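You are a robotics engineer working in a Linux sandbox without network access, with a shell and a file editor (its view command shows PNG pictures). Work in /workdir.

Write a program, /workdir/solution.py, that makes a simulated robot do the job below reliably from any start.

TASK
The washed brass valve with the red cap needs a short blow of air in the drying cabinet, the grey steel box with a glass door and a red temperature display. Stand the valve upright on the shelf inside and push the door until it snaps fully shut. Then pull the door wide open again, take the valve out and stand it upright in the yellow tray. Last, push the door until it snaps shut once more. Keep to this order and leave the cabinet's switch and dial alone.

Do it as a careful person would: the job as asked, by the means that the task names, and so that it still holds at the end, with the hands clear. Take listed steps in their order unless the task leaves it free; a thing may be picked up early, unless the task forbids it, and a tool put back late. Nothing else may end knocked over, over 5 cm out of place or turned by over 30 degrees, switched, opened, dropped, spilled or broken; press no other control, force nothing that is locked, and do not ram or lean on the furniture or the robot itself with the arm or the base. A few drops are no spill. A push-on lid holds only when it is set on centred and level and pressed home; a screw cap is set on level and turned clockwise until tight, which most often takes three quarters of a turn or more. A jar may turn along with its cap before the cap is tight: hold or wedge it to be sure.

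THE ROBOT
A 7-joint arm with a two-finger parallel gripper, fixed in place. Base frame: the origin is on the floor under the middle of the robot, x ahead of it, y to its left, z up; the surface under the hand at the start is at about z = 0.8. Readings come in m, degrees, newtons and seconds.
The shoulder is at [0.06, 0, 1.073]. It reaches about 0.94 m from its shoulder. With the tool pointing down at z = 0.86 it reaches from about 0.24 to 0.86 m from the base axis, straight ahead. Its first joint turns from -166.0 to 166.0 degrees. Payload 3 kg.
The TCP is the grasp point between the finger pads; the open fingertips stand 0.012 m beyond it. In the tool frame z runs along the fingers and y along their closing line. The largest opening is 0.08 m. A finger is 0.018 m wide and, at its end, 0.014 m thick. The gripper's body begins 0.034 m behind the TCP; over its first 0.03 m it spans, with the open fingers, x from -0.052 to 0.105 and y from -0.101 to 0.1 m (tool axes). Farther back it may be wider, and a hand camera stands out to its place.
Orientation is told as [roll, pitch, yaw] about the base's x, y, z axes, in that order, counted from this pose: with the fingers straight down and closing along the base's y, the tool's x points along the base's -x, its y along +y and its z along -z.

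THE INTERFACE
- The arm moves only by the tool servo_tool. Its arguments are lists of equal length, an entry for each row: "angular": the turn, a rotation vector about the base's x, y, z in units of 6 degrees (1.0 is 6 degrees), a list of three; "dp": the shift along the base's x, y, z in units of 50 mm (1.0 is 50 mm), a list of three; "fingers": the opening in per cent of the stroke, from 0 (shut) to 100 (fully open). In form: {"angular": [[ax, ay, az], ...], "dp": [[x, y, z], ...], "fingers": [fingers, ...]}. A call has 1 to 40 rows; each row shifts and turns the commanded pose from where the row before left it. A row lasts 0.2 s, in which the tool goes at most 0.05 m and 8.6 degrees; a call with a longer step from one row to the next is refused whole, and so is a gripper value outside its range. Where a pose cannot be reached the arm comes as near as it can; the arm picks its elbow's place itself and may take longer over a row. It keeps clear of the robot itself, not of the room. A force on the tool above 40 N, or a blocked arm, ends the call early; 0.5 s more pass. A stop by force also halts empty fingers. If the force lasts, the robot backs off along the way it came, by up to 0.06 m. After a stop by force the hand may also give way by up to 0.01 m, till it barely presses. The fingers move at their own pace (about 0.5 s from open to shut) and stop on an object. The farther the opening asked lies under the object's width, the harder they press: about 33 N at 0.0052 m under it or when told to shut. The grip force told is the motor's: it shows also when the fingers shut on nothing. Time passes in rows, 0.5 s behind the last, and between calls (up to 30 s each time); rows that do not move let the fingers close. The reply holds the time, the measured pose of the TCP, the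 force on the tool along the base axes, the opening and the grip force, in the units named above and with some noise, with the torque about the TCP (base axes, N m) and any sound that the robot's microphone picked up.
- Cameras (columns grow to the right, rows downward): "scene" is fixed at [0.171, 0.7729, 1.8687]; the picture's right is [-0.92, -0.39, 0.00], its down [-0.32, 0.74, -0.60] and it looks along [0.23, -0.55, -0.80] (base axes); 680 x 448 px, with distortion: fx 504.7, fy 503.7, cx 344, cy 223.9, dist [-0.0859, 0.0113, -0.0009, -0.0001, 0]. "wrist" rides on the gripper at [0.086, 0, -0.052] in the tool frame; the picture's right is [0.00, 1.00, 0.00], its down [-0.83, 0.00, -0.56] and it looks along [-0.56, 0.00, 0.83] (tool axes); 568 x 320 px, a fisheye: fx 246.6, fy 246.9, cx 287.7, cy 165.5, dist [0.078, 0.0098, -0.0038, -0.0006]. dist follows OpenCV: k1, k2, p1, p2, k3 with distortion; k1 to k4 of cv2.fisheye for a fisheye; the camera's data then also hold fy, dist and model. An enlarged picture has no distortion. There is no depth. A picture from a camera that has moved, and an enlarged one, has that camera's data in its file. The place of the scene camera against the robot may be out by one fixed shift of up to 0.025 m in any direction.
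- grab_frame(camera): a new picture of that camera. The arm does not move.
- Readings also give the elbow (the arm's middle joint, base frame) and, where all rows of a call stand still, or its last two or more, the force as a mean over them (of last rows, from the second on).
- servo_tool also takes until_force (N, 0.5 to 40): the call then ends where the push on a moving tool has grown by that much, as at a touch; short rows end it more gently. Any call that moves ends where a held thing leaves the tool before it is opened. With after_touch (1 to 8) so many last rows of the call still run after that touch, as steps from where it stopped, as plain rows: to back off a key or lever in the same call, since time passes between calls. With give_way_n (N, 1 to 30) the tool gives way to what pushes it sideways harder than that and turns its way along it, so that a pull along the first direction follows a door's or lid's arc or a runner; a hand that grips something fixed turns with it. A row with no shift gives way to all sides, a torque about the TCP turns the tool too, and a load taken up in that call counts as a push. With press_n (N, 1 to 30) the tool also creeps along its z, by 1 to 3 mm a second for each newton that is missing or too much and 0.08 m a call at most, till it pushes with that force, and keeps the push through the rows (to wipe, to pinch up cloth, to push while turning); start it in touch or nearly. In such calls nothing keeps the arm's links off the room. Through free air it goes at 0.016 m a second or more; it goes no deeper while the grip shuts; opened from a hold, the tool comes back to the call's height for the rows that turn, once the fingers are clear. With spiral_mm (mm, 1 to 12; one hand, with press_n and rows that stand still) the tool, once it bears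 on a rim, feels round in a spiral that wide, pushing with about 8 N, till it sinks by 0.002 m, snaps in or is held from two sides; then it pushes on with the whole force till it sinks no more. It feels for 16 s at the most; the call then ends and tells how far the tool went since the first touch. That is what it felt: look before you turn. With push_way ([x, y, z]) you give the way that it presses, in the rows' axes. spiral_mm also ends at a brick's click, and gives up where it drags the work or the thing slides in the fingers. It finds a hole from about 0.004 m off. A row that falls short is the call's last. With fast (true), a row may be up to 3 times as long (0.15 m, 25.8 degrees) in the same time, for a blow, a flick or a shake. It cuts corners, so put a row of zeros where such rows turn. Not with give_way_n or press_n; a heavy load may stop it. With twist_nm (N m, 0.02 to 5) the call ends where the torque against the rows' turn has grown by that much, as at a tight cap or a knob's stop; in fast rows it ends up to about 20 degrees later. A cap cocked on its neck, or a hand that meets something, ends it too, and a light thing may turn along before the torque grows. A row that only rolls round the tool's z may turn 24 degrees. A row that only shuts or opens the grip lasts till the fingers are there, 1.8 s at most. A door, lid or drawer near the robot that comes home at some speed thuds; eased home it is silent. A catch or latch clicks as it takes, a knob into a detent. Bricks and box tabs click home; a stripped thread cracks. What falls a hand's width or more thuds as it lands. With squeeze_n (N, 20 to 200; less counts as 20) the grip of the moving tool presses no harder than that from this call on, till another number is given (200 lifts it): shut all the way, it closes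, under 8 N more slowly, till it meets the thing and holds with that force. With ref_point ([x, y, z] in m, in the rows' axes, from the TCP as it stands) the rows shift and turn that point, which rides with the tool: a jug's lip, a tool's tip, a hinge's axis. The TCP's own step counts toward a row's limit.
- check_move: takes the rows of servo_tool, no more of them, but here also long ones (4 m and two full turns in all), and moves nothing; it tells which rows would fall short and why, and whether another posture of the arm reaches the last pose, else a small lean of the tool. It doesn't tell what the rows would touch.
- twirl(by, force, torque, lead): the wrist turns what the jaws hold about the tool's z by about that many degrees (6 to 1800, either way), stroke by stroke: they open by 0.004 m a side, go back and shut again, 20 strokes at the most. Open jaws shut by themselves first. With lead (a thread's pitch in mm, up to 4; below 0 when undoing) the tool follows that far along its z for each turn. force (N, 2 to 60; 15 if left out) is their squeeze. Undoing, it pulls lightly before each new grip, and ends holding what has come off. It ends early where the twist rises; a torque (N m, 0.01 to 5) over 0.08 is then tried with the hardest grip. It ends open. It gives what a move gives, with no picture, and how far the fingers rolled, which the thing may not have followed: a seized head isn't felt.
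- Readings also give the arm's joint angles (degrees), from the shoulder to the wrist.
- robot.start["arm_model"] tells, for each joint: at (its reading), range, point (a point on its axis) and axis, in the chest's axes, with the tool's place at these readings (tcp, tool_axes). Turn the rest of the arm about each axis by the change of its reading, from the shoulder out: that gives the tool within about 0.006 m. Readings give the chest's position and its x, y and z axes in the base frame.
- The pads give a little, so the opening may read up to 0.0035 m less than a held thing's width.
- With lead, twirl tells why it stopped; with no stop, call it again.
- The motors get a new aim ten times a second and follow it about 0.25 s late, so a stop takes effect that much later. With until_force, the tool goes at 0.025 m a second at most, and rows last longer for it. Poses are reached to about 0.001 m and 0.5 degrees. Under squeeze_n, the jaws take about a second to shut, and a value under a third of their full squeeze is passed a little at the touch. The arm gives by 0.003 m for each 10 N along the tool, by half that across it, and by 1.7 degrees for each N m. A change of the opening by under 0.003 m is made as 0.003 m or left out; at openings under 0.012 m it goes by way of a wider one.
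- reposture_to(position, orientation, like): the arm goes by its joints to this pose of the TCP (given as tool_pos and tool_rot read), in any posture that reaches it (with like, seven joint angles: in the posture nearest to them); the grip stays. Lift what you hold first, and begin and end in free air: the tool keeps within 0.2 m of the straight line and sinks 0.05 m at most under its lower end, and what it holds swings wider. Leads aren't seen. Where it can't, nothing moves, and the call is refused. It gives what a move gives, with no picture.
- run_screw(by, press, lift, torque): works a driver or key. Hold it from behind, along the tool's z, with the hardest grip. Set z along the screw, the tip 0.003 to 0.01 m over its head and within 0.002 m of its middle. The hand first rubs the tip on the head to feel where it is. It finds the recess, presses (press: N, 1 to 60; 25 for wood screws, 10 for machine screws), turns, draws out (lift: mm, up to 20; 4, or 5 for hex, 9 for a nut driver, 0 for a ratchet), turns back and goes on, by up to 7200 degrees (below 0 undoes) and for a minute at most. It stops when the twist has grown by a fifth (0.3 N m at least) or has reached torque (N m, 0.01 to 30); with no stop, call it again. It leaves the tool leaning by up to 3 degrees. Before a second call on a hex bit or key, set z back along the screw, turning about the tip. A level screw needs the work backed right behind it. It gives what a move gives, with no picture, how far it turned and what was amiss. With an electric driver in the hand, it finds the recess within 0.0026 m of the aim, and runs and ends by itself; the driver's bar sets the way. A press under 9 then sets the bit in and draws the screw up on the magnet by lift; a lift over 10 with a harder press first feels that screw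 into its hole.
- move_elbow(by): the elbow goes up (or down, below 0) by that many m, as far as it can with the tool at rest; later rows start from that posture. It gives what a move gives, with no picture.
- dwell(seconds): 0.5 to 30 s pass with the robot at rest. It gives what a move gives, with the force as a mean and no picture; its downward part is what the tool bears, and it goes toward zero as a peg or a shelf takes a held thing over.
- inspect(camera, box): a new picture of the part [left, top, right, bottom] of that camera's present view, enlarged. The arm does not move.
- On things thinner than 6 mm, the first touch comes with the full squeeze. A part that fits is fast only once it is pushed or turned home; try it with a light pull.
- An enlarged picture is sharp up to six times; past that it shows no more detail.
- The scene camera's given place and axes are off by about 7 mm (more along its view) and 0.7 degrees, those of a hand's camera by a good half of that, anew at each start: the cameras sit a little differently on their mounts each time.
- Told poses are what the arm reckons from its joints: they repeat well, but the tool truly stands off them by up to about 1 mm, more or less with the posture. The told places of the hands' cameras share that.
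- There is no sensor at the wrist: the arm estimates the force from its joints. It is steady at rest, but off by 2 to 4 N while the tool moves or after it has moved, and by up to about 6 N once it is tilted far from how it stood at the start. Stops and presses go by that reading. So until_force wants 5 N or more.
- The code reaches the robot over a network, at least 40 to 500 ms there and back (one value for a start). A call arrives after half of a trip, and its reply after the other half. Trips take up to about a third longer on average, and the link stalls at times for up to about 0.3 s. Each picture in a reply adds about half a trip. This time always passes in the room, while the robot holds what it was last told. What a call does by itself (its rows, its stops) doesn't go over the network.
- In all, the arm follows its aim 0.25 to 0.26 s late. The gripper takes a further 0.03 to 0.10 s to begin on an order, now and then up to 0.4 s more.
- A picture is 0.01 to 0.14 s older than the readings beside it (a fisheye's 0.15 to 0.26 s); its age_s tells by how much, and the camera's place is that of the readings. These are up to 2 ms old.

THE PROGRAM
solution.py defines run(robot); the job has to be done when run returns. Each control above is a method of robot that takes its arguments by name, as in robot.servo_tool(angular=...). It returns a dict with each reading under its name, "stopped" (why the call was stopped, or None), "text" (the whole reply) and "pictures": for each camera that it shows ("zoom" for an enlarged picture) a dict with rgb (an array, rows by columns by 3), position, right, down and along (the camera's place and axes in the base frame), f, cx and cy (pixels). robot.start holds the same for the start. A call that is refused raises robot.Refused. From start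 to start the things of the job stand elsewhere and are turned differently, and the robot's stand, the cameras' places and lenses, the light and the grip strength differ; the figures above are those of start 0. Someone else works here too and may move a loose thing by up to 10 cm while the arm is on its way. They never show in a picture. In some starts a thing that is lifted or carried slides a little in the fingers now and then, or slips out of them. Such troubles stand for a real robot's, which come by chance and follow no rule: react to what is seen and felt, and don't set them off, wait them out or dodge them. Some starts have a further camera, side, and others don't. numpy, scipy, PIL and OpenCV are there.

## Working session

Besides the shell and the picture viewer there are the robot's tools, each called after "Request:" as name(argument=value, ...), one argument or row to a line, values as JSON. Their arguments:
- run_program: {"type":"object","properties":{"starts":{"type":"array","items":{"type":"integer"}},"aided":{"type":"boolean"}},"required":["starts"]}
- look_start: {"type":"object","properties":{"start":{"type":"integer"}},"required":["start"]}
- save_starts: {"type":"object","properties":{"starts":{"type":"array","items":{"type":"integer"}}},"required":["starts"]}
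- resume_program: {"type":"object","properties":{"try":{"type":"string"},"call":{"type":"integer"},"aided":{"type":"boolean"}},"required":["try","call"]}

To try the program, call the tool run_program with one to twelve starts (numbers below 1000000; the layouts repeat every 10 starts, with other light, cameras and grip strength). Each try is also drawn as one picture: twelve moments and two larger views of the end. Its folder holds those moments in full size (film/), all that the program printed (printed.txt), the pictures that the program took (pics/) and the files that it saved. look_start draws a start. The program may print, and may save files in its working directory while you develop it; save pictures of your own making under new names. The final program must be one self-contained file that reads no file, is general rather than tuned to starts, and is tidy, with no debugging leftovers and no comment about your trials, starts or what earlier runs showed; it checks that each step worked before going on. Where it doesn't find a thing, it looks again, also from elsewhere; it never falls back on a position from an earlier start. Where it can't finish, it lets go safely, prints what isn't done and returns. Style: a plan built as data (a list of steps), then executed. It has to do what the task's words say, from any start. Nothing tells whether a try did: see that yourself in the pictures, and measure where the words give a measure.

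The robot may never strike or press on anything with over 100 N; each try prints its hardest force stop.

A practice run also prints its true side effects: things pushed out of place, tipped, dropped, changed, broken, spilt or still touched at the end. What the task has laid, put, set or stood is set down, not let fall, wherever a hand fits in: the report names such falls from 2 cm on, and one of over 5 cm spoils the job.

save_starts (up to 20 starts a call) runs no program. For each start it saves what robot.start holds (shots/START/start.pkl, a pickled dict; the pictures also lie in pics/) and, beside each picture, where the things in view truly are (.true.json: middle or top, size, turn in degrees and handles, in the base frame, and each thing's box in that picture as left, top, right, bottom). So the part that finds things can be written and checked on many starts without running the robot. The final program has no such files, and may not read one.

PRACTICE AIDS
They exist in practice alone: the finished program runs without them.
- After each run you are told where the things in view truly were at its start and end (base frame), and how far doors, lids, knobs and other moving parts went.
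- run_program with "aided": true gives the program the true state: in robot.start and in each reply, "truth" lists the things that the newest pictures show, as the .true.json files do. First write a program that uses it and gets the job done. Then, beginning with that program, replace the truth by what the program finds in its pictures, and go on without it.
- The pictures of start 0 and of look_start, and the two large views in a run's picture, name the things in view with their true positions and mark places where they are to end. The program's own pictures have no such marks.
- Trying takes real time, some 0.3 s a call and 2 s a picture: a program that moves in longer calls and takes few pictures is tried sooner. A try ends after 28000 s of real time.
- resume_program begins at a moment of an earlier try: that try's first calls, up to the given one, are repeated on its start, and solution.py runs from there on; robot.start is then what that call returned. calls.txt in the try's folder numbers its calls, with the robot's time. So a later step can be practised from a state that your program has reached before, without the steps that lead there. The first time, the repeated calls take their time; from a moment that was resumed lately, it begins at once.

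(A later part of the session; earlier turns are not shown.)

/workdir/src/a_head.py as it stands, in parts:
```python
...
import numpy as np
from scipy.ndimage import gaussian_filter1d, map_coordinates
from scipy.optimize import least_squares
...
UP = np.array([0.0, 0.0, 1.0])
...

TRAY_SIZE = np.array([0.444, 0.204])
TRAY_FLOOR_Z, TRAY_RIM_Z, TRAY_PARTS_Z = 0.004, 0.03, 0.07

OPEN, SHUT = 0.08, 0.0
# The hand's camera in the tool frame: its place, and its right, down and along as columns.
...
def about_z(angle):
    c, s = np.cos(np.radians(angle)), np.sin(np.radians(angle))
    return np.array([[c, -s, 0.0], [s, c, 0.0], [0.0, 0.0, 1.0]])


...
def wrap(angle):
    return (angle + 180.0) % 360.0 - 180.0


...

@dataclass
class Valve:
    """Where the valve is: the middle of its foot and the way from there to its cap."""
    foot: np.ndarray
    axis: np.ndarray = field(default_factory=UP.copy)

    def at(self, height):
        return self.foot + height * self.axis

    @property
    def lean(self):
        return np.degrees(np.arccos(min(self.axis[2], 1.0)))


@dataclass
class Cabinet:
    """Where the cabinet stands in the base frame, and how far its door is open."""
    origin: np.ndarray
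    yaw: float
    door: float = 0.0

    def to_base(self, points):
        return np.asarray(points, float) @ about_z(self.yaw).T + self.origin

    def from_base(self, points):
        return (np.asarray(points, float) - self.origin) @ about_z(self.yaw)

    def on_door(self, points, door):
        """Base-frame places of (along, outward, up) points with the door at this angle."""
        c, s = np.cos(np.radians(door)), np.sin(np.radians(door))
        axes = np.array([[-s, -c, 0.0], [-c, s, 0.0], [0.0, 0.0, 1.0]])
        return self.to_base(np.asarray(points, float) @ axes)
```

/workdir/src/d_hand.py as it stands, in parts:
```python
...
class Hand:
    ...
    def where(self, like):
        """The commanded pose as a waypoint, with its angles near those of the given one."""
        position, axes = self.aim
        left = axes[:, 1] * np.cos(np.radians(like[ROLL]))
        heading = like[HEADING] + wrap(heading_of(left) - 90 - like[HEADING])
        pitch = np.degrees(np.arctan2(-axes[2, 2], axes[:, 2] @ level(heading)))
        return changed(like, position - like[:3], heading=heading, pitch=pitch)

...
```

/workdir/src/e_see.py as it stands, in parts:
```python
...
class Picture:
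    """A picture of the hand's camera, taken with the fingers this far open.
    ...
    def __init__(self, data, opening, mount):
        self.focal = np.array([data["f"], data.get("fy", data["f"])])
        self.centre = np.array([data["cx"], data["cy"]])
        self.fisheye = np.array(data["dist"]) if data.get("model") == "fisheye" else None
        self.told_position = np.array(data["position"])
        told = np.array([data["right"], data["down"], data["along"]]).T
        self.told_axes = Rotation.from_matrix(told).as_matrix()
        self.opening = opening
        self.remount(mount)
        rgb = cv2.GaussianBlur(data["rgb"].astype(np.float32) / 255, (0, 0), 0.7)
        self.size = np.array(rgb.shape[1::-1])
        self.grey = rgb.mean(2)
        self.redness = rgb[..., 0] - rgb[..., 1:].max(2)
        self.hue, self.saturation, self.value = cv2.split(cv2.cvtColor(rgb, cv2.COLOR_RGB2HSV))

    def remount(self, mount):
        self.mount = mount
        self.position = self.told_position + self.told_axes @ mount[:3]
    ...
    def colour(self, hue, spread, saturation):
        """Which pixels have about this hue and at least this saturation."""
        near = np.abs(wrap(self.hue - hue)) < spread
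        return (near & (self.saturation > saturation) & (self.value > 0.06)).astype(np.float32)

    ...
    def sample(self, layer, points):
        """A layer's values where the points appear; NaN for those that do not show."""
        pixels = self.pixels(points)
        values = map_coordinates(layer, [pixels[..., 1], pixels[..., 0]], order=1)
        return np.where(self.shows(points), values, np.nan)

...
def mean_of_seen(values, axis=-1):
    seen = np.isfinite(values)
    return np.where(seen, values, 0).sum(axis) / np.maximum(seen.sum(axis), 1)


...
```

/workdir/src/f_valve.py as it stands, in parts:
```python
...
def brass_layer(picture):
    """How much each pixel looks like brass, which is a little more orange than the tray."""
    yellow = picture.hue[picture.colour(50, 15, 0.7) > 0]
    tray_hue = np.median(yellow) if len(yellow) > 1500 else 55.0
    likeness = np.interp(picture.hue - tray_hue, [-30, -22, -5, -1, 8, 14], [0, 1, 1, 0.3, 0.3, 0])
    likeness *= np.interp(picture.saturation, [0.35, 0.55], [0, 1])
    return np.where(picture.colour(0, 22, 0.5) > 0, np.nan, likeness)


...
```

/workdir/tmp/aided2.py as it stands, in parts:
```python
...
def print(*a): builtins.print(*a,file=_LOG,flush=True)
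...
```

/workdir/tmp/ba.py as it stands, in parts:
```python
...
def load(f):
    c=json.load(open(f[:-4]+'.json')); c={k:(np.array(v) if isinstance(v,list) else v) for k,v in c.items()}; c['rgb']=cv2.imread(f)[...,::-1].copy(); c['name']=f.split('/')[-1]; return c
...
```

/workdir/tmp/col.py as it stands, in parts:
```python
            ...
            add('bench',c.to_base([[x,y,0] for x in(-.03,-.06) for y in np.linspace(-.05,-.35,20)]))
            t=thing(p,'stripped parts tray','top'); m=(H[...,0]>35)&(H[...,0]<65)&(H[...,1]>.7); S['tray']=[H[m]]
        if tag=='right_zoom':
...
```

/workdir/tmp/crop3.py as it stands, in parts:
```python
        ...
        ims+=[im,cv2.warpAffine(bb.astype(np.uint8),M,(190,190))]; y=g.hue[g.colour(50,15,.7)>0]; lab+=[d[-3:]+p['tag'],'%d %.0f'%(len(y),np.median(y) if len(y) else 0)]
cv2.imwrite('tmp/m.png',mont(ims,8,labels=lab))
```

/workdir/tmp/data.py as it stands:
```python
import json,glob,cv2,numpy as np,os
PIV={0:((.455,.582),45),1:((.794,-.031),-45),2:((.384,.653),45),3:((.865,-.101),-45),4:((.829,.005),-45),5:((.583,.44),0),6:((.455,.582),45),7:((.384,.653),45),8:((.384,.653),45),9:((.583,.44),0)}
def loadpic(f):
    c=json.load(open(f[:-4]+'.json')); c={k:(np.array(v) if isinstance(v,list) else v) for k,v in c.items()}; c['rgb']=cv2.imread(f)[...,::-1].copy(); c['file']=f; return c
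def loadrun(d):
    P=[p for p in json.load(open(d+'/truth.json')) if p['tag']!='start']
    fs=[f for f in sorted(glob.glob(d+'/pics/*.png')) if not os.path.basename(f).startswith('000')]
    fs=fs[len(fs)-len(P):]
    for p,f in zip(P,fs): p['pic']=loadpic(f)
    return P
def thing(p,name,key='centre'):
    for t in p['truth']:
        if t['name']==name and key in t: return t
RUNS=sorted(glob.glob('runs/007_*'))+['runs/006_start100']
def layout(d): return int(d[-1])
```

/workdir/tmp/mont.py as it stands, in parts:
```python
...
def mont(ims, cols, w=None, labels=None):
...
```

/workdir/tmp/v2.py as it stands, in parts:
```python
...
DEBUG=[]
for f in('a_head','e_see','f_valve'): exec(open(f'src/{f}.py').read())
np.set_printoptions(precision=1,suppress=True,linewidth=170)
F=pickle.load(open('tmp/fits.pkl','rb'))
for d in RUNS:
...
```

```bash
cd /workdir && for n in 01 03 05 10; do echo == $n; cat runs/007_start1$n/printed.txt | cut -c1-300 | tail -n 8; tail -n 2 runs/007_start1$n/calls.txt | cut -c1-200; done; ls -la . runs/007_start101 runs/007_start101/film | head -60; sed -n 45,56p runs/007_start101/log.txt | cut -c1-330;  sed -n 196,208p runs/007_start110/log.txt | cut -c1-330
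```

```text
== 01
    go(r,'lift',length=0.01); go(r,'clear'); see('clear'); go(r,'near'); see('near'); go(r,'over'); see('over')
                                                           ~~^^^^^^^^^^
  File "solution.py", line 764, in go
    print(names); h.go(pts,length); print('   joints-pred',(h.joints-np.degrees(q[0])).round(1),'pos err',h.position-pts[-1][:3])
                  ~~~~^^^^^^^^^^^^
  File "solution.py", line 697, in go
    raise Trouble(f"the hand did not get through ({stopped or 'it fell short'})")
<run_path>.Trouble: the hand did not get through (stopped in row 1: the held thing left the tool; the commanded pose is now the measured one)
31 41.4 s grab_frame
32 42.3 s servo_tool
== 03
    go(r,'lift',length=0.01); go(r,'clear'); see('clear'); go(r,'near'); see('near'); go(r,'over'); see('over')
                                                           ~~^^^^^^^^^^
  File "solution.py", line 764, in go
    print(names); h.go(pts,length); print('   joints-pred',(h.joints-np.degrees(q[0])).round(1),'pos err',h.position-pts[-1][:3])
                  ~~~~^^^^^^^^^^^^
  File "solution.py", line 697, in go
    raise Trouble(f"the hand did not get through ({stopped or 'it fell short'})")
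<run_path>.Trouble: the hand did not get through (stopped in row 8: the held thing left the tool; the commanded pose is now the measured one)
33 46.3 s grab_frame
34 49.1 s servo_tool
== 05
    go(r,'lift',length=0.01); go(r,'clear'); see('clear'); go(r,'near'); see('near'); go(r,'over'); see('over')
                                                           ~~^^^^^^^^^^
  File "solution.py", line 764, in go
    print(names); h.go(pts,length); print('   joints-pred',(h.joints-np.degrees(q[0])).round(1),'pos err',h.position-pts[-1][:3])
                  ~~~~^^^^^^^^^^^^
  File "solution.py", line 697, in go
    raise Trouble(f"the hand did not get through ({stopped or 'it fell short'})")
<run_path>.Trouble: the hand did not get through (stopped in row 14: the held thing left the tool; the commanded pose is now the measured one)
107 167.9 s grab_frame
108 171.2 s servo_tool
== 10
    go(r,'lift',length=0.01); go(r,'clear'); see('clear'); go(r,'near'); see('near'); go(r,'over'); see('over')
                              ~~^^^^^^^^^^^
  File "solution.py", line 764, in go
    print(names); h.go(pts,length); print('   joints-pred',(h.joints-np.degrees(q[0])).round(1),'pos err',h.position-pts[-1][:3])
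                  ~~~~^^^^^^^^^^^^
  File "solution.py", line 697, in go
    raise Trouble(f"the hand did not get through ({stopped or 'it fell short'})")
<run_path>.Trouble: the hand did not get through (stopped in row 1: the held thing left the tool; the commanded pose is now the measured one)
107 171.6 s servo_tool
108 172.2 s servo_tool
.:
total 72
drwxr-xr-x  8 agent agent  4096 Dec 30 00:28 .
drwxr-xr-x 22 root  root   4096 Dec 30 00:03 ..
drwxr-xr-x  2 agent agent  4096 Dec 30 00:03 pics
drwxr-xr-x 16 agent agent  4096 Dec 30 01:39 runs
drwxr-xr-x 22 agent agent  4096 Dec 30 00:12 shots
-rw-r--r--  1 agent agent 39634 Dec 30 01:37 solution.py
drwxr-xr-x  2 agent agent  4096 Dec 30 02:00 src
drwxr-xr-x  3 agent agent  4096 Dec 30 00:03 start0
drwxr-xr-x  2 agent agent  4096 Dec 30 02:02 tmp

runs/007_start101:
total 1436
drwxr-xr-x  4 agent agent    4096 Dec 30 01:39 .
drwxr-xr-x 16 agent agent    4096 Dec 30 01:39 ..
-rw-r--r--  1 agent agent     675 Jan  1  1970 calls.txt
drwxr-xr-x  2 agent agent    4096 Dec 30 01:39 film
-rw-r--r--  1 agent agent 1380212 Jan  1  1970 film.png
-rw-r--r--  1 agent agent    7537 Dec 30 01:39 log.txt
drwxr-xr-x  2 agent agent    4096 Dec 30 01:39 pics
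-rw-r--r--  1 agent agent    1059 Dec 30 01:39 printed.txt
-rw-r--r--  1 agent agent   39634 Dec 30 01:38 solution.py
-rw-r--r--  1 agent agent   15747 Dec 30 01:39 truth.json

runs/007_start101/film:
total 3320
drwxr-xr-x 2 agent agent   4096 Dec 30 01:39 .
drwxr-xr-x 4 agent agent   4096 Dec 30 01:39 ..
-rw-r--r-- 1 agent agent 291891 Jan  1  1970 00_0s.png
-rw-r--r-- 1 agent agent 280689 Jan  1  1970 01_8s.png
-rw-r--r-- 1 agent agent 280689 Jan  1  1970 02_8s.png
-rw-r--r-- 1 agent agent 279886 Jan  1  1970 03_14s.png
-rw-r--r-- 1 agent agent 278351 Jan  1  1970 04_21s.png
-rw-r--r-- 1 agent agent 278351 Jan  1  1970 05_21s.png
-rw-r--r-- 1 agent agent 272183 Jan  1  1970 06_28s.png
-rw-r--r-- 1 agent agent 272183 Jan  1  1970 07_28s.png
-rw-r--r-- 1 agent agent 280708 Jan  1  1970 08_34s.png
-rw-r--r-- 1 agent agent 281411 Jan  1  1970 09_39s.png
-rw-r--r-- 1 agent agent 281411 Jan  1  1970 10_39s.png
-rw-r--r-- 1 agent agent 294399 Jan  1  1970 11_42s.png
   joints-pred [ 0.7 -0.1 -0.7 -0.2  0.2 -0.1  0.3] pos err [0.0008 0.0006 0.0001]
  t 38.8 [0.5073, -0.0649, 0.8716] [-1.2, 75.0, 95.2] F [-1.2, -0.1, -0.5] w 0.0296 33.0 [-14.6, 25.9, 30.4, 136.3, -83.1, 90.1, -19.1] [([0.508, -0.067, 0.845], 0)] 
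   truth held [([0.508, -0.067, 0.845], 0, None, -131.0), ([0.684, 0.115, 0.98], None, 100.0, None), ([0.289, -0.39, 0.804], None, None, -135.0), ([0.289, -0.39, 0.812], 0, None, -135.0)]
('lift',)
  t 40.0 [0.5072, -0.0649, 0.8916] [-1.2, 75.0, 95.2] F [-0.6, -0.9, -4.9] w 0.0296 32.8 [-15.1, 22.3, 31.1, 137.4, -81.7, 89.4, -21.2] [([0.507, -0.067, 0.865], 0)] 
   joints-pred [ 0.2 -0.  -0.2 -0.1  0.1 -0.1  0.3] pos err [0.0004 0.0002 0.0001]
('clear',)
  t 41.3 [0.5076, -0.0649, 0.967] [-1.4, 75.0, 94.9] F [-0.6, -1.6, -1.7] w 0.0302 0.0 [-16.3, 9.1, 32.8, 140.2, -76.6, 86.5, -30.4] [([0.51, -0.08, 0.881], 53)] 
   joints-pred [ 0.7 -0.1 -0.8 -0.2  0.1 -0.   0.2] pos err [0.0008 0.0002 0.001 ]
   truth clear [([0.508, -0.114, 0.85], 54, None, -33.0), ([0.684, 0.115, 0.98], None, 100.0, None), ([0.289, -0.39, 0.804], None, None, -135.0), ([0.289, -0.39, 0.812], 0, None, -135.0)]
('near',)
  t 42.3 [0.5123, -0.0675, 0.9659] [-1.3, 75.1, 96.3] F [-0.7, -1.4, -0.6] w 0.0 25.1 [-16.5, 9.2, 32.5, 140.3, -78.1, 85.6, -30.6] [([0.488, -0.16, 0.817], 91)] ['stopped in row 1: the held thing left the tool; the commanded pose is now the measured one']
  t 166.9 [0.6241, 0.479, 0.9852] [0.4, 62.9, -122.7] F [-1.5, -1.7, 1.8] w 0.0796 0.0 [86.8, 40.8, -53.6, 105.5, 131.0, 36.3, 66.5] [([0.653, 0.526, 0.931], 0)] 
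   joints-pred [-0.4 -0.2  0.4 -0.2 -0.3 -0.4 -0.1] pos err [ 0.0012 -0.0007  0.0001]
   truth ready [([0.653, 0.526, 0.931], 0, None, -50.0), ([0.307, 0.475, 0.98], None, 101.1, None), ([0.909, -0.004, 0.804], None, None, -22.0)]
('grip',)
  t 168.8 [0.6528, 0.5243, 0.9589] [0.2, 62.9, -122.9] F [-0.8, -2.2, 2.2] w 0.0796 0.0 [81.5, 51.2, -50.2, 92.7, 132.1, 35.0, 72.2] [([0.653, 0.526, 0.931], 0)] 
   joints-pred [ 0.1  0.1 -0.2 -0.2 -0.3 -0.   0.4] pos err [ 0.0008 -0.0002  0.001 ]
  t 170.4 [0.6524, 0.5246, 0.9589] [0.3, 62.9, -122.8] F [-0.5, -0.6, 1.7] w 0.0295 30.2 [81.5, 51.2, -50.2, 92.8, 132.2, 35.0, 72.1] [([0.653, 0.526, 0.931], 0)] 
   truth held [([0.653, 0.526, 0.931], 0, None, -50.0), ([0.307, 0.475, 0.98], None, 101.1, None), ([0.909, -0.004, 0.804], None, None, -22.0)]
('lift',)
  t 171.6 [0.6533, 0.5242, 0.9787] [0.2, 63.0, -122.9] F [-1.4, -1.4, 1.7] w 0.0306 0.2 [81.8, 49.0, -50.4, 93.0, 129.4, 34.1, 73.7] [([0.662, 0.531, 0.935], 24)] 
   joints-pred [-0.4 -0.3  0.4 -0.2 -0.3 -0.4 -0.1] pos err [ 0.0013 -0.0003  0.0008]
('clear',)
  t 172.2 [0.6495, 0.5193, 0.9792] [0.2, 63.1, -122.9] F [-0.9, -1.2, 0.5] w 0.0 23.4 [82.2, 48.0, -50.5, 94.5, 129.9, 34.3, 72.6] [([0.713, 0.54, 0.903], 90)] ['stopped in row 1: the held thing left the tool; the commanded pose is now the measured one']
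```

```bash
cd /workdir && python - <<'E'
s=open('src/a_head.py').read()
a=s.index('@dataclass\nclass Cabinet'); b=s.index('    def on_door')
s=s[:a]+'''@dataclass
class Placed:
    """A level frame on the bench."""
    origin: np.ndarray
    yaw: float

    def to_base(self, points):
        return np.asarray(points, float) @ about_z(self.yaw).T + self.origin

    def from_base(self, points):
        return (np.asarray(points, float) - self.origin) @ about_z(self.yaw)


@dataclass
class Tray(Placed):
    """The tray, with the distance from each cell in and around it to its rim and its parts."""
    distances: np.ndarray = None

    def gaps(self, points):
        cells = (self.from_base(points) - TRAY_GRID[0]) / CELL
        nearest = np.clip(np.rint(cells), 0, np.array(self.distances.shape) - 1)
        beyond = CELL * np.linalg.norm(cells - nearest, axis=-1)
        return np.hypot(self.distances[tuple(np.moveaxis(nearest.astype(int), -1, 0))], beyond) - CELL


@dataclass
class Cabinet(Placed):
    """Where the cabinet stands in the base frame, and how far its door is open."""
    door: float = 0.0

'''+s[b:]
a=s.index('TRAY_SIZE ='); b=s.index('OPEN, SHUT')
s=s[:a]+'''# The tray, and the corners of the grid that holds what lies in it.
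TRAY_HALF = np.array([0.23, 0.11])
TRAY_FLOOR_Z, TRAY_RIM_Z, TRAY_PARTS_Z = 0.004, 0.025, 0.07
TRAY_GRID, CELL = np.array([(-0.26, -0.14, 0.005), (0.26, 0.14, 0.11)]), 0.005

'''+s[b:]
s=s.replace("from scipy.ndimage import gaussian_filter1d, map_coordinates","from scipy.ndimage import binary_opening, distance_transform_edt, gaussian_filter1d, map_coordinates")
open('src/a_head.py','w').write(s)
s=open('src/f_valve.py').read()
s=s.replace('''    yellow = picture.hue[picture.colour(50, 15, 0.7) > 0]
    tray_hue = np.median(yellow) if len(yellow) > 1500 else 55.0
    likeness = np.interp(picture.hue - tray_hue, [''','''    likeness = np.interp(picture.hue - picture.tray_hue, [''')
open('src/f_valve.py','w').write(s)
s=open('src/e_see.py').read()
s=s.replace('''cv2.COLOR_RGB2HSV))
''','''cv2.COLOR_RGB2HSV))
        yellow = self.hue[self.colour(50, 15, 0.7) > 0]
        self.tray_hue = np.median(yellow) if len(yellow) > 1500 else 55.0
''')
open('src/e_see.py','w').write(s)
E
cat > src/g_tray.py <<'E'
# ---------------------------------------------------------------- seeing the tray

def tray_layer(picture):
    return picture.colour(picture.tray_hue, 6, 0.68)


def grid(low, high, step):
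    ticks = [np.arange(a, b + step / 2, step) for a, b in zip(low, high)]
    return np.stack(np.meshgrid(*ticks, indexing="ij"), -1)


def find_tray(pictures, around, reach, turn):
    """Where the yellow tray stands, within this reach and turn of a frame; or None."""
    span = reach + 0.26
    cells = grid((-span, -span, 0), (span, span, 0), CELL)[:, :, 0]
    places = around.to_base(cells)
    # The tray's footprint is what shows yellow both at the height of its foot and of its rim.
    seen = [np.min([picture.sample(tray_layer(picture), places + z * UP) for z in (0, TRAY_RIM_Z)], 0)
            for picture in pictures]
    votes = mean_of_seen(np.array(seen) - 0.35, axis=0).astype(np.float32)
    middle = (len(cells) - 1) / 2
    apart = np.linalg.norm(cells, axis=-1)
    size = tuple(int(2 * half / CELL + 1.5) for half in TRAY_HALF[::-1])
    best, found = 0.12, None
    for angle in np.arange(-turn, turn + 0.1, 1.0):
        turned = cv2.warpAffine(votes, cv2.getRotationMatrix2D((middle, middle), -angle, 1), votes.shape)
        scores = np.where(apart < reach, cv2.blur(turned, size) - 0.02 * apart, 0)
        k = np.unravel_index(np.argmax(scores), scores.shape)
        if scores[k] > best:
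            best = scores[k]
            found = Tray(around.to_base(about_z(angle) @ cells[k]), around.yaw + angle)
    DEBUG.append(best)
    return found


def map_tray(pictures, tray):
    """The tray with its distances filled in: what no picture sees yellow through is a part."""
    cells = grid(*TRAY_GRID, CELL)
    places = tray.to_base(cells)
    clear = np.any([picture.sample(tray_layer(picture), places) > 0.6 for picture in pictures], 0)
    inset = (TRAY_HALF - np.abs(cells[..., :2])).min(-1)
    z = cells[..., 2]
    footprint = binary_opening((~clear & (z < 0.021) & (inset > 0.012)).any(2), np.ones((2, 2)))
    parts = np.logical_and.accumulate(footprint[..., None] & (~clear | (z < 0.021)), 2)
    rim = (inset > -0.003) & (inset < 0.009) & (z < TRAY_RIM_Z + 0.001)
    filled = rim | parts & (z < TRAY_PARTS_Z + 0.001)
    return Tray(tray.origin, tray.yaw, distance_transform_edt(~filled) * CELL)


def tray_spots(tray):
    """Places on the tray's floor with room for the valve, each with a cost for being tight."""
    half = TRAY_HALF - 0.04
    places = tray.to_base(grid((*-half, TRAY_FLOOR_Z), (*half, TRAY_FLOOR_Z), 0.01).reshape(-1, 3))
    gaps = tray.gaps(places)
    spots = []
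    for k in np.argsort(-gaps):
        if gaps[k] > 0.028 and all(np.linalg.norm(places[k] - other) > 0.025 for other, _ in spots):
            spots.append((places[k], np.exp(-(gaps[k] - 0.028) / 0.012)))
    return spots[:16]
E
cat > tmp/v4.py <<'E'
import sys,time,pickle; sys.path.insert(0,'tmp')
from data import *; from mont import mont
DEBUG=[]
for f in('a_head','e_see','f_valve','g_tray'): exec(open(f'src/{f}.py').read())
np.set_printoptions(precision=1,suppress=True,linewidth=170)
F=pickle.load(open('tmp/fits.pkl','rb')); ims=[]; lab=[]
for d in RUNS:
    P=loadrun(d); c=Cabinet(*F[d][:2],100); m=F[d][2]
    G=[Picture(p['pic'],p['width'],m) for p in P]; tags=[p['tag'] for p in P]
    tr=[thing(p,'stripped parts tray','top') for p in P if thing(p,'stripped parts tray','top')][0]
    def err(t): return t and (Placed(np.array(tr['top']),tr['yaw']).from_base(t.origin)[:2]*1000,round(float(wrap(2*(t.yaw-tr['yaw']))/2),1),round(float(DEBUG[-1]),2))
    t=time.time(); T=find_tray([G[k] for k in(0,1,3,5)],Placed(c.to_base([-0.12,-0.45,0]),c.yaw+90),0.6,90); print(d[-3:],err(T),'%.1fs'%(time.time()-t),end=' ')
    if 'tray' in tags:
        k=tags.index('tray'); t=time.time(); T=find_tray(G[k:k+2],T,0.15,45); print(err(T),end=' '); T=map_tray(G[k:k+2],T); print('%.1fs'%(time.time()-t),end=' ')
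        for j in range(k,len(P)):
            if tags[j] in('near','over'): print(tags[j],err(find_tray(G[j:j+1],T,0.15,30)),end=' ')
        H=((T.distances==0).sum(2)*18).astype(np.uint8); im=cv2.resize(cv2.applyColorMap(H,cv2.COLORMAP_JET),None,fx=4,fy=4,interpolation=0)
        px=lambda p:tuple(int(v) for v in (((T.from_base(p)-TRAY_GRID[0])/CELL+.5)*4)[1::-1])
        for q in P[k]['truth']:
            if q['name'].split()[0] in('used','valve','shaft'):
                box=[np.array(q['centre'])+about_z(q['yaw'])@(np.array(q['size'])*[a,b,0]/2) for a,b in((1,1),(1,-1),(-1,-1),(-1,1))]
                cv2.polylines(im,[np.array([px(b) for b in box])],True,(255,255,255),1)
        for s,cost in tray_spots(T): cv2.circle(im,px(s),3,(0,255,0) if cost<.3 else (0,0,255),-1)
        ims.append(im); lab.append(d[-3:])
    print()
cv2.imwrite('tmp/m.png',mont(ims,8,labels=lab))
E
python tmp/v4.py
```

```text
101 (array([0.4, 3. ]), -0.5, 0.31) 0.4s 
102 (array([ 4.7, -2.7]), 0.8, 0.29) 0.4s (array([ 4.7, -2.7]), 0.8, 0.33) 0.1s near (array([9.6, 2.3]), 0.8, 0.12) over (array([9.6, 2.3]), 0.8, 0.13) 
103 (array([4.7, 4.1]), -0.5, 0.32) 0.4s 
104 (array([2.7, 2.5]), -0.4, 0.29) 0.3s (array([2.7, 2.5]), -0.4, 0.3) 0.1s near None over None 
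105 (array([-2.7, -3. ]), -0.1, 0.28) 0.3s (array([2.3, 2. ]), -0.1, 0.3) 0.1s 
106 (array([-2.8,  2.9]), 0.4, 0.27) 0.3s (array([-2.8,  2.9]), 0.4, 0.31) 0.1s near None over None 
107 (array([3.6, 0.3]), -0.2, 0.24) 0.3s (array([3.6, 0.3]), -0.2, 0.3) 0.1s near None over (array([8.7, 5.3]), -0.2, 0.13) 
108 (array([-2.2,  5.7]), 0.5, 0.22) 0.4s (array([2.8, 5.8]), 0.5, 0.3) 0.1s near None over None 
109 (array([-1.6, -0. ]), -0.4, 0.31) 0.4s (array([ 3.4, -0.1]), -0.4, 0.33) 0.1s 
110 (array([-0.9, -1. ]), -0.7, 0.3) 0.4s (array([-0.9, -1. ]), -0.7, 0.32) 0.1s 
100 (array([0.9, 5.2]), 0.0, 0.28) 0.4s (array([0.9, 5.2]), 0.0, 0.32) 0.1s 
```

View /workdir/tmp/m.png

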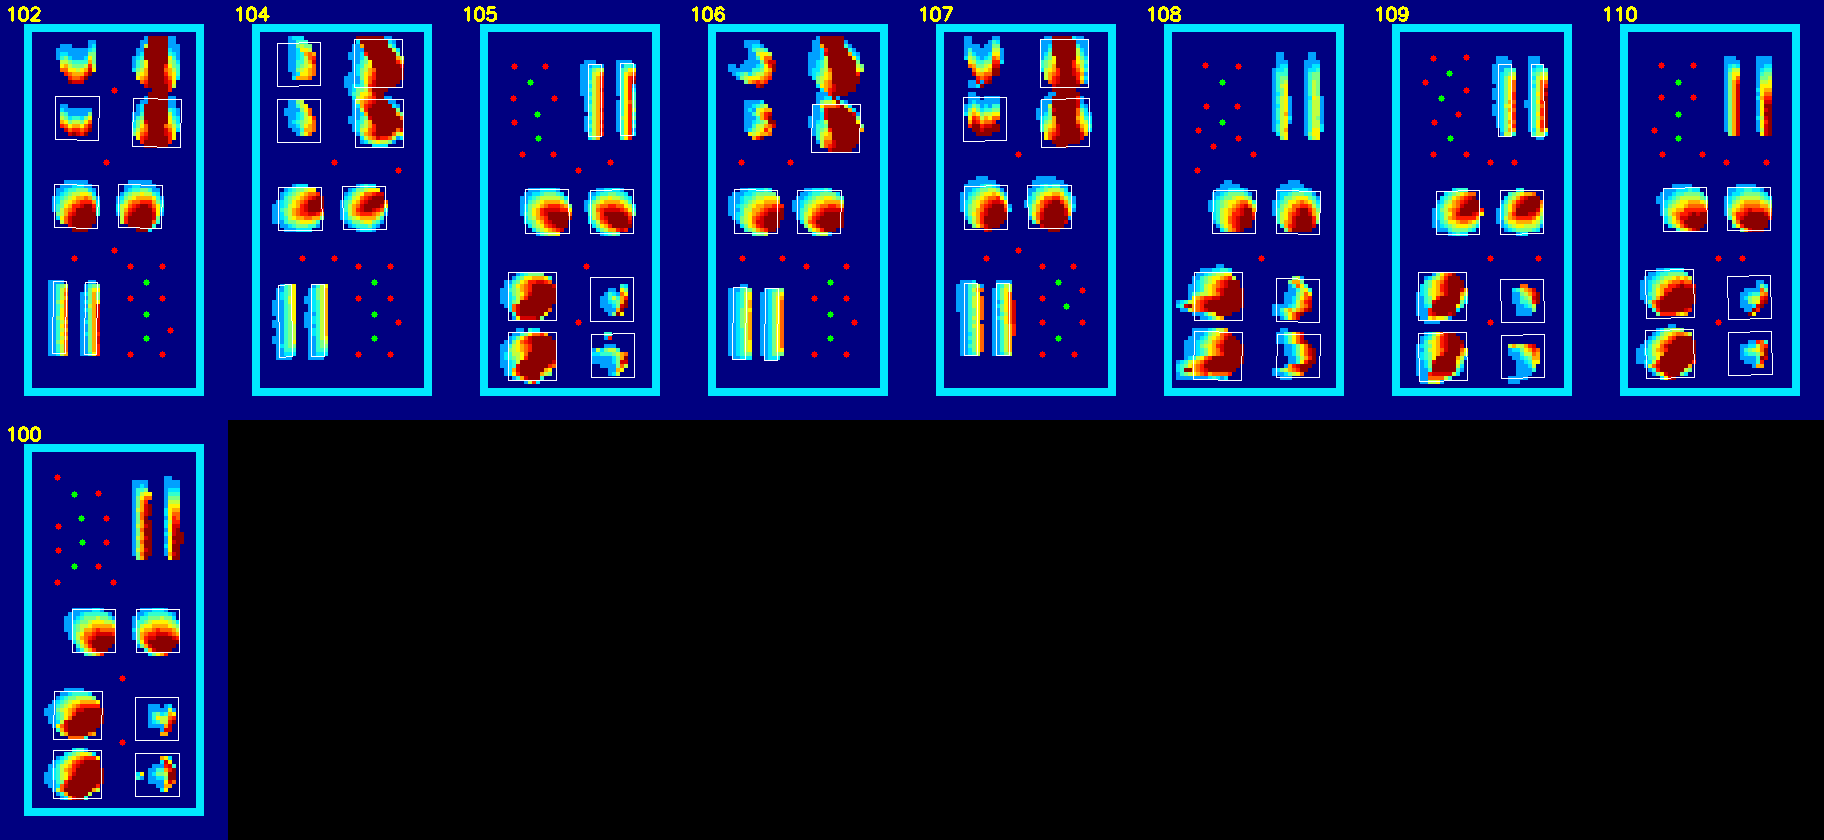

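```bash
cd /workdir && python - <<'E'
s=open('src/g_tray.py').read()
s=s.replace('''    return picture.colour(picture.tray_hue, 6, 0.68)
''','''    yellow = picture.colour(picture.tray_hue, 6, 0.68)
    return yellow * (picture.value > dimmest * np.median(picture.value[yellow > 0])) if yellow.any() else yellow
''').replace("def tray_layer(picture):","def tray_layer(picture, dimmest=0.0):").replace("picture.sample(tray_layer(picture), places) > 0.6","picture.sample(tray_layer(picture, 0.65), places) > 0.6").replace("best, found = 0.12, None","best, found = 0.06, None")
open('src/g_tray.py','w').write(s)
E
sed -i 's/T=map_tray(G\[k:k+2\],T)/T=map_tray([G[3],G[k-1],G[k]],T)/' tmp/v4.py; python tmp/v4.py
```

```text
101 (array([0.4, 3. ]), -0.5, 0.31) 0.4s 
102 (array([ 4.7, -2.7]), 0.8, 0.29) 0.5s (array([ 4.7, -2.7]), 0.8, 0.33) 0.2s near (array([9.6, 2.3]), 0.8, 0.12) over (array([9.6, 2.3]), 0.8, 0.13) 
103 (array([4.7, 4.1]), -0.5, 0.32) 0.4s 
104 (array([2.7, 2.5]), -0.4, 0.29) 0.4s (array([2.7, 2.5]), -0.4, 0.3) 0.2s near (array([7.7, 2.4]), -0.4, 0.1) over (array([7.7, 2.6]), 1.6, 0.11) 
105 (array([-2.7, -3. ]), -0.1, 0.28) 0.4s (array([2.3, 2. ]), -0.1, 0.3) 0.2s 
106 (array([-2.8,  2.9]), 0.4, 0.27) 0.3s (array([-2.8,  2.9]), 0.4, 0.31) 0.2s near (array([-127.8,    7. ]), 0.4, 0.06) over (array([-2.8,  7.9]), 0.4, 0.07) 
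107 (array([3.6, 0.3]), -0.2, 0.24) 0.4s (array([3.6, 0.3]), -0.2, 0.3) 0.2s near (array([8.7, 5.3]), -0.2, 0.12) over (array([8.7, 5.3]), -0.2, 0.13) 
108 (array([-2.2,  5.7]), 0.5, 0.22) 0.3s (array([2.8, 5.8]), 0.5, 0.3) 0.2s near (array([-2.2,  0.7]), 0.5, 0.06) over (array([-2.1, -4.3]), 0.5, 0.11) 
109 (array([-1.6, -0. ]), -0.4, 0.31) 0.4s (array([ 3.4, -0.1]), -0.4, 0.33) 0.2s 
110 (array([-0.9, -1. ]), -0.7, 0.3) 0.4s (array([-0.9, -1. ]), -0.7, 0.32) 0.2s 
100 (array([0.9, 5.2]), 0.0, 0.28) 0.4s (array([0.9, 5.2]), 0.0, 0.32) 0.2s 
```

View /workdir/tmp/m.png

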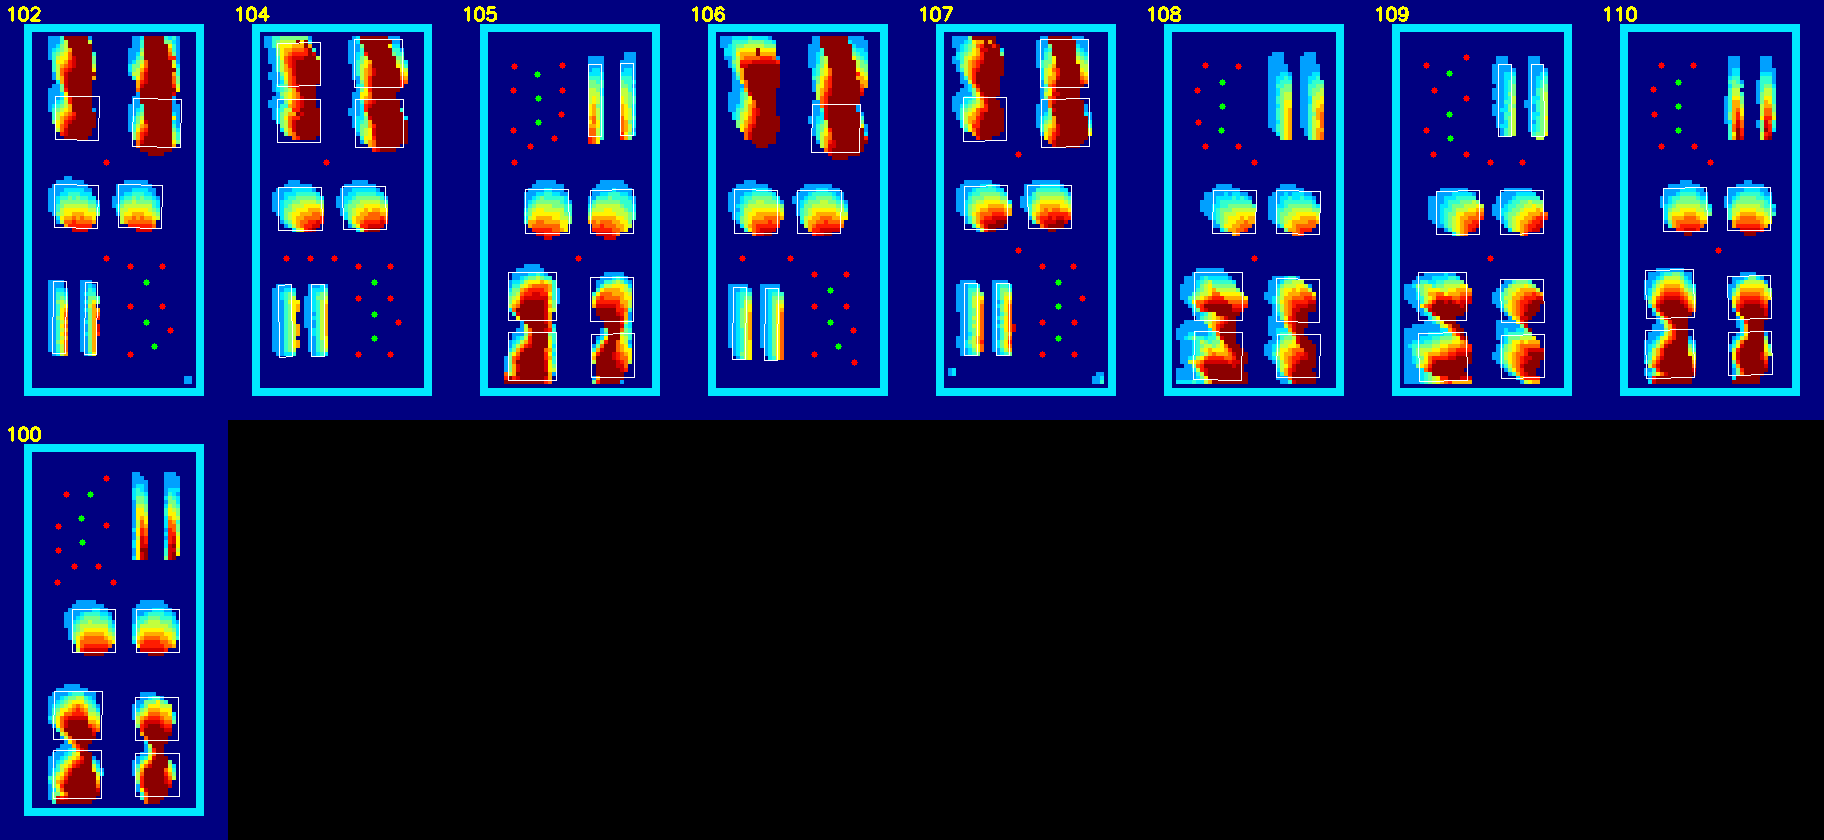

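```bash
cd /workdir && python - <<'E'
import sys,json; sys.path.insert(0,'tmp')
from data import *
for d in RUNS:
    P=json.load(open(d+'/truth.json')); first={}; rep=set()
    for p in P:
        for t in p['truth']:
            if 'centre' in t:
                k=t['name']; c=np.array(t['centre'])
                if k in first and np.linalg.norm(first[k]-c)>0.004 and k not in rep and k!='dryer door': print(d[-3:],p['tag'],k,first[k],c); rep.add(k)
                first.setdefault(k,c)
print(list(first))
E
```

```text
101 view used valve ball [ 0.381 -0.227  0.826] [ 0.332 -0.277  0.826]
101 view used rack piston [ 0.452 -0.298  0.837] [ 0.399 -0.351  0.837]
101 held valve disc [ 0.254 -0.354  0.812] [ 0.31  -0.411  0.812]
101 clear relief valve [ 0.507 -0.067  0.845] [ 0.508 -0.114  0.85 ]
101 clear setting cap [ 0.507 -0.067  0.903] [ 0.507 -0.161  0.884]
102 held shaft key [0.733 0.163 0.812] [0.713 0.129 0.812]
102 clear relief valve [0.383 0.363 0.845] [0.383 0.362 0.939]
102 clear setting cap [0.383 0.363 0.903] [0.383 0.363 0.996]
102 tray valve disc [0.805 0.007 0.812] [0.844 0.077 0.812]
102 near used rack piston [ 0.886 -0.062  0.837] [ 0.951 -0.099  0.837]
102 near used valve ball [0.94  0.022 0.826] [ 1.001 -0.013  0.826]
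103 start shaft key [ 0.401 -0.377  0.812] [ 0.43  -0.404  0.812]
103 start valve disc [ 0.262 -0.441  0.812] [ 0.321 -0.495  0.812]
103 start used rack piston [ 0.177 -0.505  0.837] [ 0.126 -0.561  0.837]
103 clear relief valve [ 0.523 -0.112  0.845] [ 0.523 -0.111  0.939]
103 clear setting cap [ 0.523 -0.112  0.903] [ 0.523 -0.111  0.997]
104 held shaft key [ 0.317 -0.341  0.812] [ 0.343 -0.372  0.812]
104 clear relief valve [ 0.578 -0.013  0.845] [ 0.578 -0.014  0.939]
104 clear setting cap [ 0.578 -0.013  0.903] [ 0.578 -0.014  0.997]
104 tray valve disc [ 0.171 -0.383  0.812] [ 0.222 -0.445  0.812]
104 tray used rack piston [ 0.077 -0.434  0.837] [ 0.019 -0.482  0.837]
104 tray used valve ball [ 0.137 -0.515  0.826] [ 0.082 -0.559  0.826]
105 top used valve ball [ 0.35  -0.28   0.826] [ 0.391 -0.337  0.826]
105 ready used rack piston [ 0.432 -0.222  0.837] [ 0.475 -0.283  0.837]
105 clear relief valve [0.467 0.111 0.845] [0.463 0.117 0.928]
105 clear setting cap [0.467 0.111 0.903] [0.467 0.11  0.985]
105 tray valve disc [ 0.454 -0.427  0.812] [ 0.52  -0.381  0.812]
105 tray shaft key [ 0.551 -0.529  0.812] [ 0.519 -0.553  0.812]
106 view shaft key [0.837 0.043 0.812] [0.865 0.072 0.812]
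106 clear relief valve [0.512 0.226 0.845] [0.512 0.226 0.939]
106 clear setting cap [0.512 0.226 0.903] [0.512 0.226 0.997]
106 tray valve disc [ 0.9   -0.096  0.812] [ 0.954 -0.038  0.812]
106 tray2 used rack piston [ 0.963 -0.182  0.837] [ 1.018 -0.233  0.837]
106 tray2 used valve ball [ 1.035 -0.112  0.826] [ 1.086 -0.16   0.826]
107 ready shaft key [0.688 0.205 0.812] [0.713 0.236 0.812]
107 clear relief valve [0.302 0.497 0.845] [0.301 0.497 0.939]
107 clear setting cap [0.302 0.497 0.903] [0.301 0.497 0.996]
107 handle valve disc [0.81  0.133 0.812] [0.76  0.071 0.812]
107 tray used rack piston [ 0.829 -0.011  0.837] [ 0.888 -0.057  0.837]
107 near used valve ball [0.896 0.064 0.826] [0.95  0.021 0.826]
108 clear relief valve [0.488 0.379 0.845] [0.488 0.379 0.939]
108 clear setting cap [0.488 0.379 0.903] [0.488 0.379 0.997]
108 tray used valve ball [0.769 0.123 0.826] [0.809 0.066 0.826]
108 tray used rack piston [0.852 0.18  0.837] [0.894 0.118 0.837]
108 tray valve disc [ 0.871 -0.025  0.812] [0.937 0.02  0.812]
108 tray2 shaft key [ 0.966 -0.13   0.812] [ 0.933 -0.152  0.812]
109 start used valve ball [ 0.512 -0.116  0.826] [ 0.487 -0.181  0.826]
109 clear relief valve [0.371 0.306 0.845] [0.371 0.305 0.939]
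109 clear setting cap [0.371 0.306 0.903] [0.371 0.305 0.997]
109 handle used rack piston [ 0.605 -0.152  0.837] [ 0.578 -0.222  0.837]
109 tray valve disc [ 0.447 -0.284  0.812] [ 0.522 -0.313  0.812]
109 tray shaft key [ 0.378 -0.407  0.812] [ 0.416 -0.422  0.812]
110 view used rack piston [0.761 0.111 0.837] [0.83  0.082 0.837]
110 view used valve ball [0.723 0.018 0.826] [ 0.788 -0.008  0.826]
110 clear relief valve [0.45  0.294 0.845] [0.449 0.293 0.94 ]
110 clear setting cap [0.45  0.294 0.903] [0.449 0.293 0.997]
110 tray valve disc [0.92  0.024 0.812] [ 0.89  -0.05   0.812]
110 tray2 shaft key [ 1.012 -0.121  0.812] [ 1.027 -0.084  0.812]
100 view used rack piston [0.761 0.111 0.837] [0.83  0.082 0.837]
100 view used valve ball [0.723 0.018 0.826] [ 0.788 -0.008  0.826]
100 clear relief valve [0.45  0.294 0.845] [0.45  0.295 0.94 ]
100 clear setting cap [0.45  0.294 0.903] [0.45  0.295 0.997]
100 tray valve disc [0.92  0.024 0.812] [ 0.89  -0.05   0.812]
100 tray2 shaft key [ 1.012 -0.121  0.812] [ 1.027 -0.084  0.812]
['relief valve', 'dryer door', 'dryer heat dial', 'setting cap', 'fan switch', 'used rack piston', 'used valve ball', 'bath start button', 'valve disc', 'stripped parts tray', 'shaft key']
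```

```bash
cd /workdir && for n in 04 07; do awk '/   x \[/{printf "%s %s | ",$3 $4,$NF} /heard/{printf "<%s> ",$0 ~ /click/ ? "click":"thud"} /^\(.off/{print ""}' runs/007_start1$n/log.txt | sed -E 's/([0-9]\.[0-9]{4})[0-9]+/\1/g' | cut -c1-900; done; grep -n "truth handle" -A14 runs/007_start104/log.txt | cut -c1-250; sed -n 1,60p tmp/feas2.py | cut -c1-260
```

```text
-0.3184.3453] 6.7882 | -0.3184.3453] 10.1823 | -0.3184.3452] 13.6471 | -0.3186.3454] 17.6069 | -0.3188.3455] 17.8190 | -0.3188.3453] 17.1826 | <click> -0.3188.3453] 16.4048 | -0.3187.3455] 17.1119 | -0.3187.3456] 19.4454 | -0.3188.3456] 26.9407 | -0.3188.3456] 31.7490 | 


-0.3187.3433] 0.1414 | -0.3184.3433] 3.9597 | -0.3186.3433] 7.0710 | -0.3183.3433] 10.8187 | -0.3186.3434] 14.2835 | -0.3185.3434] 17.4655 | -0.3186.3434] 17.3241 | -0.3188.3432] 16.7584 | <click> -0.3188.3432] 16.5462 | -0.3189.3434] 17.8190 | -0.3186.3434] 19.1625 | -0.3186.3434] 25.5265 | -0.3186.3434] 33.6582 | 
-0.3178.345 -0.2828 | -0.3181.3449] -0.3535 | -0.3181.3452] -0.5656 | -0.3181.3457] 3.1819 | -0.3182.3459] 7.0710 | -0.3182.3456] 10.4651 | -0.3182.3459] 14.3542 | -0.3183.3457] 18.4554 | -0.3184.3458] 17.0412 | -0.3183.3456] 16.5462 | <click> -0.3185.3457] 16.9705 | -0.3183.3458] 18.4554 | -0.3184.3458] 23.5466 | -0.3185.3458] 31.6076 | 


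-0.3187.346 3.0405 | -0.3186.3458] 6.3639 | -0.3186.346 10.8187 | -0.3186.346 13.3643 | -0.3186.3459] 17.1826 | -0.3189.3459] 16.6170 | -0.3188.3459] 15.6977 | <click> -0.3190.3459] 15.9099 | -0.3192.3458] 16.4755 | -0.3192.3458] 18.1019 | -0.3192.3458] 25.3851 | -0.3192.3458] 34.7189 | 
131:   truth handle [([0.773, -0.194, 0.931], 0, None, -136.0), ([0.705, -0.129, 0.98], None, -0.0, None), ([0.19, -0.407, 0.804], None, None, 39.0)]
132-('grip',)
133-  t 126.9 [0.5619, -0.207, 0.9902] [0.3, 84.8, 111.1] F [1.5, -0.1, -2.2] w 0.0448 0.1 [-25.5, 8.6, 20.5, 141.4, -111.5, 75.0, -29.6] [([0.773, -0.194, 0.931], 0)] 
134-   joints-pred [ 0.5 -0.2 -0.6 -0.   0.3 -0.3 -0.2] pos err [-0.0005 -0.0006  0.0002]
135-  t 128.6 [0.5619, -0.2066, 0.9903] [-2.5, 85.0, 108.4] F [2.1, 0.1, -2.5] w 0.0118 40.7 [-25.4, 8.7, 20.5, 141.5, -111.7, 75.2, -29.2] [([0.773, -0.194, 0.931], 0)] 
136-  t 130.7 [0.5537, -0.196, 0.9903] [-0.4, 85.1, 108.7] F [-1.9, 0.7, -2.3] w 0.0118 41.3 [-24.3, 8.2, 21.4, 142.2, -108.4, 77.2, -29.6] [([0.773, -0.194, 0.931], 0)] 
137-  t 132.8 [0.5479, -0.1877, 0.9905] [-0.1, 85.1, 107.2] F [-0.1, -3.9, -2.3] w 0.0118 41.1 [-23.2, 8.2, 22.1, 142.4, -105.2, 79.1, -29.9] [([0.773, -0.194, 0.931], 0)] 
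138-  t 137.7 [0.4988, -0.0795, 0.9906] [0.2, 85.0, 87.1] F [2.2, -2.9, -2.0] w 0.0118 41.8 [-15.3, 14.7, 33.0, 134.9, -74.4, 102.7, -28.7] [([0.773, -0.194, 0.931], 0)] 
139-None
140-  t 139.4 [0.4988, -0.0795, 0.9906] [0.2, 85.0, 87.1] F [2.6, -2.8, -2.5] w 0.0348 0.1 [-15.3, 14.6, 33.0, 134.9, -74.4, 102.7, -28.7] [([0.773, -0.194, 0.931], 0)] 
141-('off',)
142-  t 141.0 [0.5025, -0.0094, 0.9907] [0.5, 85.0, 87.4] F [2.7, -1.8, -1.7] w 0.0348 0.1 [-8.7, 19.6, 35.5, 128.8, -68.9, 109.9, -27.3] [([0.773, -0.194, 0.931], 0)] 
143-   joints-pred [ 0.6 -0.2 -0.6  0.1  0.3 -0.2 -0.1] pos err [-0.0006  0.0004  0.0007]
144-route 3774 0.023254521704190945 0.07086709439754486 64.65022182509644 [-24.6661 -19.1886  28.503  102.3242   5.2798  91.9243  54.3498] 2 0.46259212493896484
145-  t 143.5 [0.5023, 0.0003, 1.1074] [-41.6, 26.2, -4.1] F [2.2, -1.8, -0.4] w 0.0348 0.2 [-15.4, 0.2, 30.6, 115.6, -31.9, 100.8, 13.7] [([0.773, -0.194, 0.931], 0)] 
import sys; sys.path.insert(0,'tmp')
exec(open('tmp/feas.py').read().split("if __name__")[0])
for i,(o,yaw,v,tr) in enumerate(L):
    c=Cabinet(np.array([*o,0.8]),yaw,100.); print(i)
    for tag,eye,tg,roll in (('top',(-0.3,-0.72,0.55),(0,-0.43,0.15),180),('right',(-0.33,-0.6,0.55),(0,-0.42,0.12),0),('left',(-0.36,-0.16,0.55),(0,-0.25,0.12),0)):
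        t=time.time(); rep(tag,rank_routes(arm,Room(),view_routes(c.to_base(eye),c.to_base(tg),roll,OPEN,100)),t,lambda r:(c.from_base(r['view'][0][:3]),r['view'][0][3:5]-[yaw,0]))
    top=c.to_base([tr[0],tr[1],0.004]); b=heading_of(top-arm.shoulder)
    for tag,eye,roll in (('tray',top-0.22*level(b)+0.42*UP,0),('tray2',top-0.2*level(b+90)*np.sign(-b)+0.42*UP,180)):
        t=time.time(); rep(tag,rank_routes(arm,Room(c),view_routes(eye,top,roll,OPEN,100)),t,lambda r:(c.from_base(r['view'][0][:3]),r['view'][0][3:5]-[yaw,0]))
t=time.time(); rep('s',rank_routes(arm,Room(),[Route({'view':[waypoint(arm.shoulder*[1,1,0]+0.3*level(0)+TRAVEL_Z*UP,0,80,0,OPEN,0)]})]),t,lambda r:())
```

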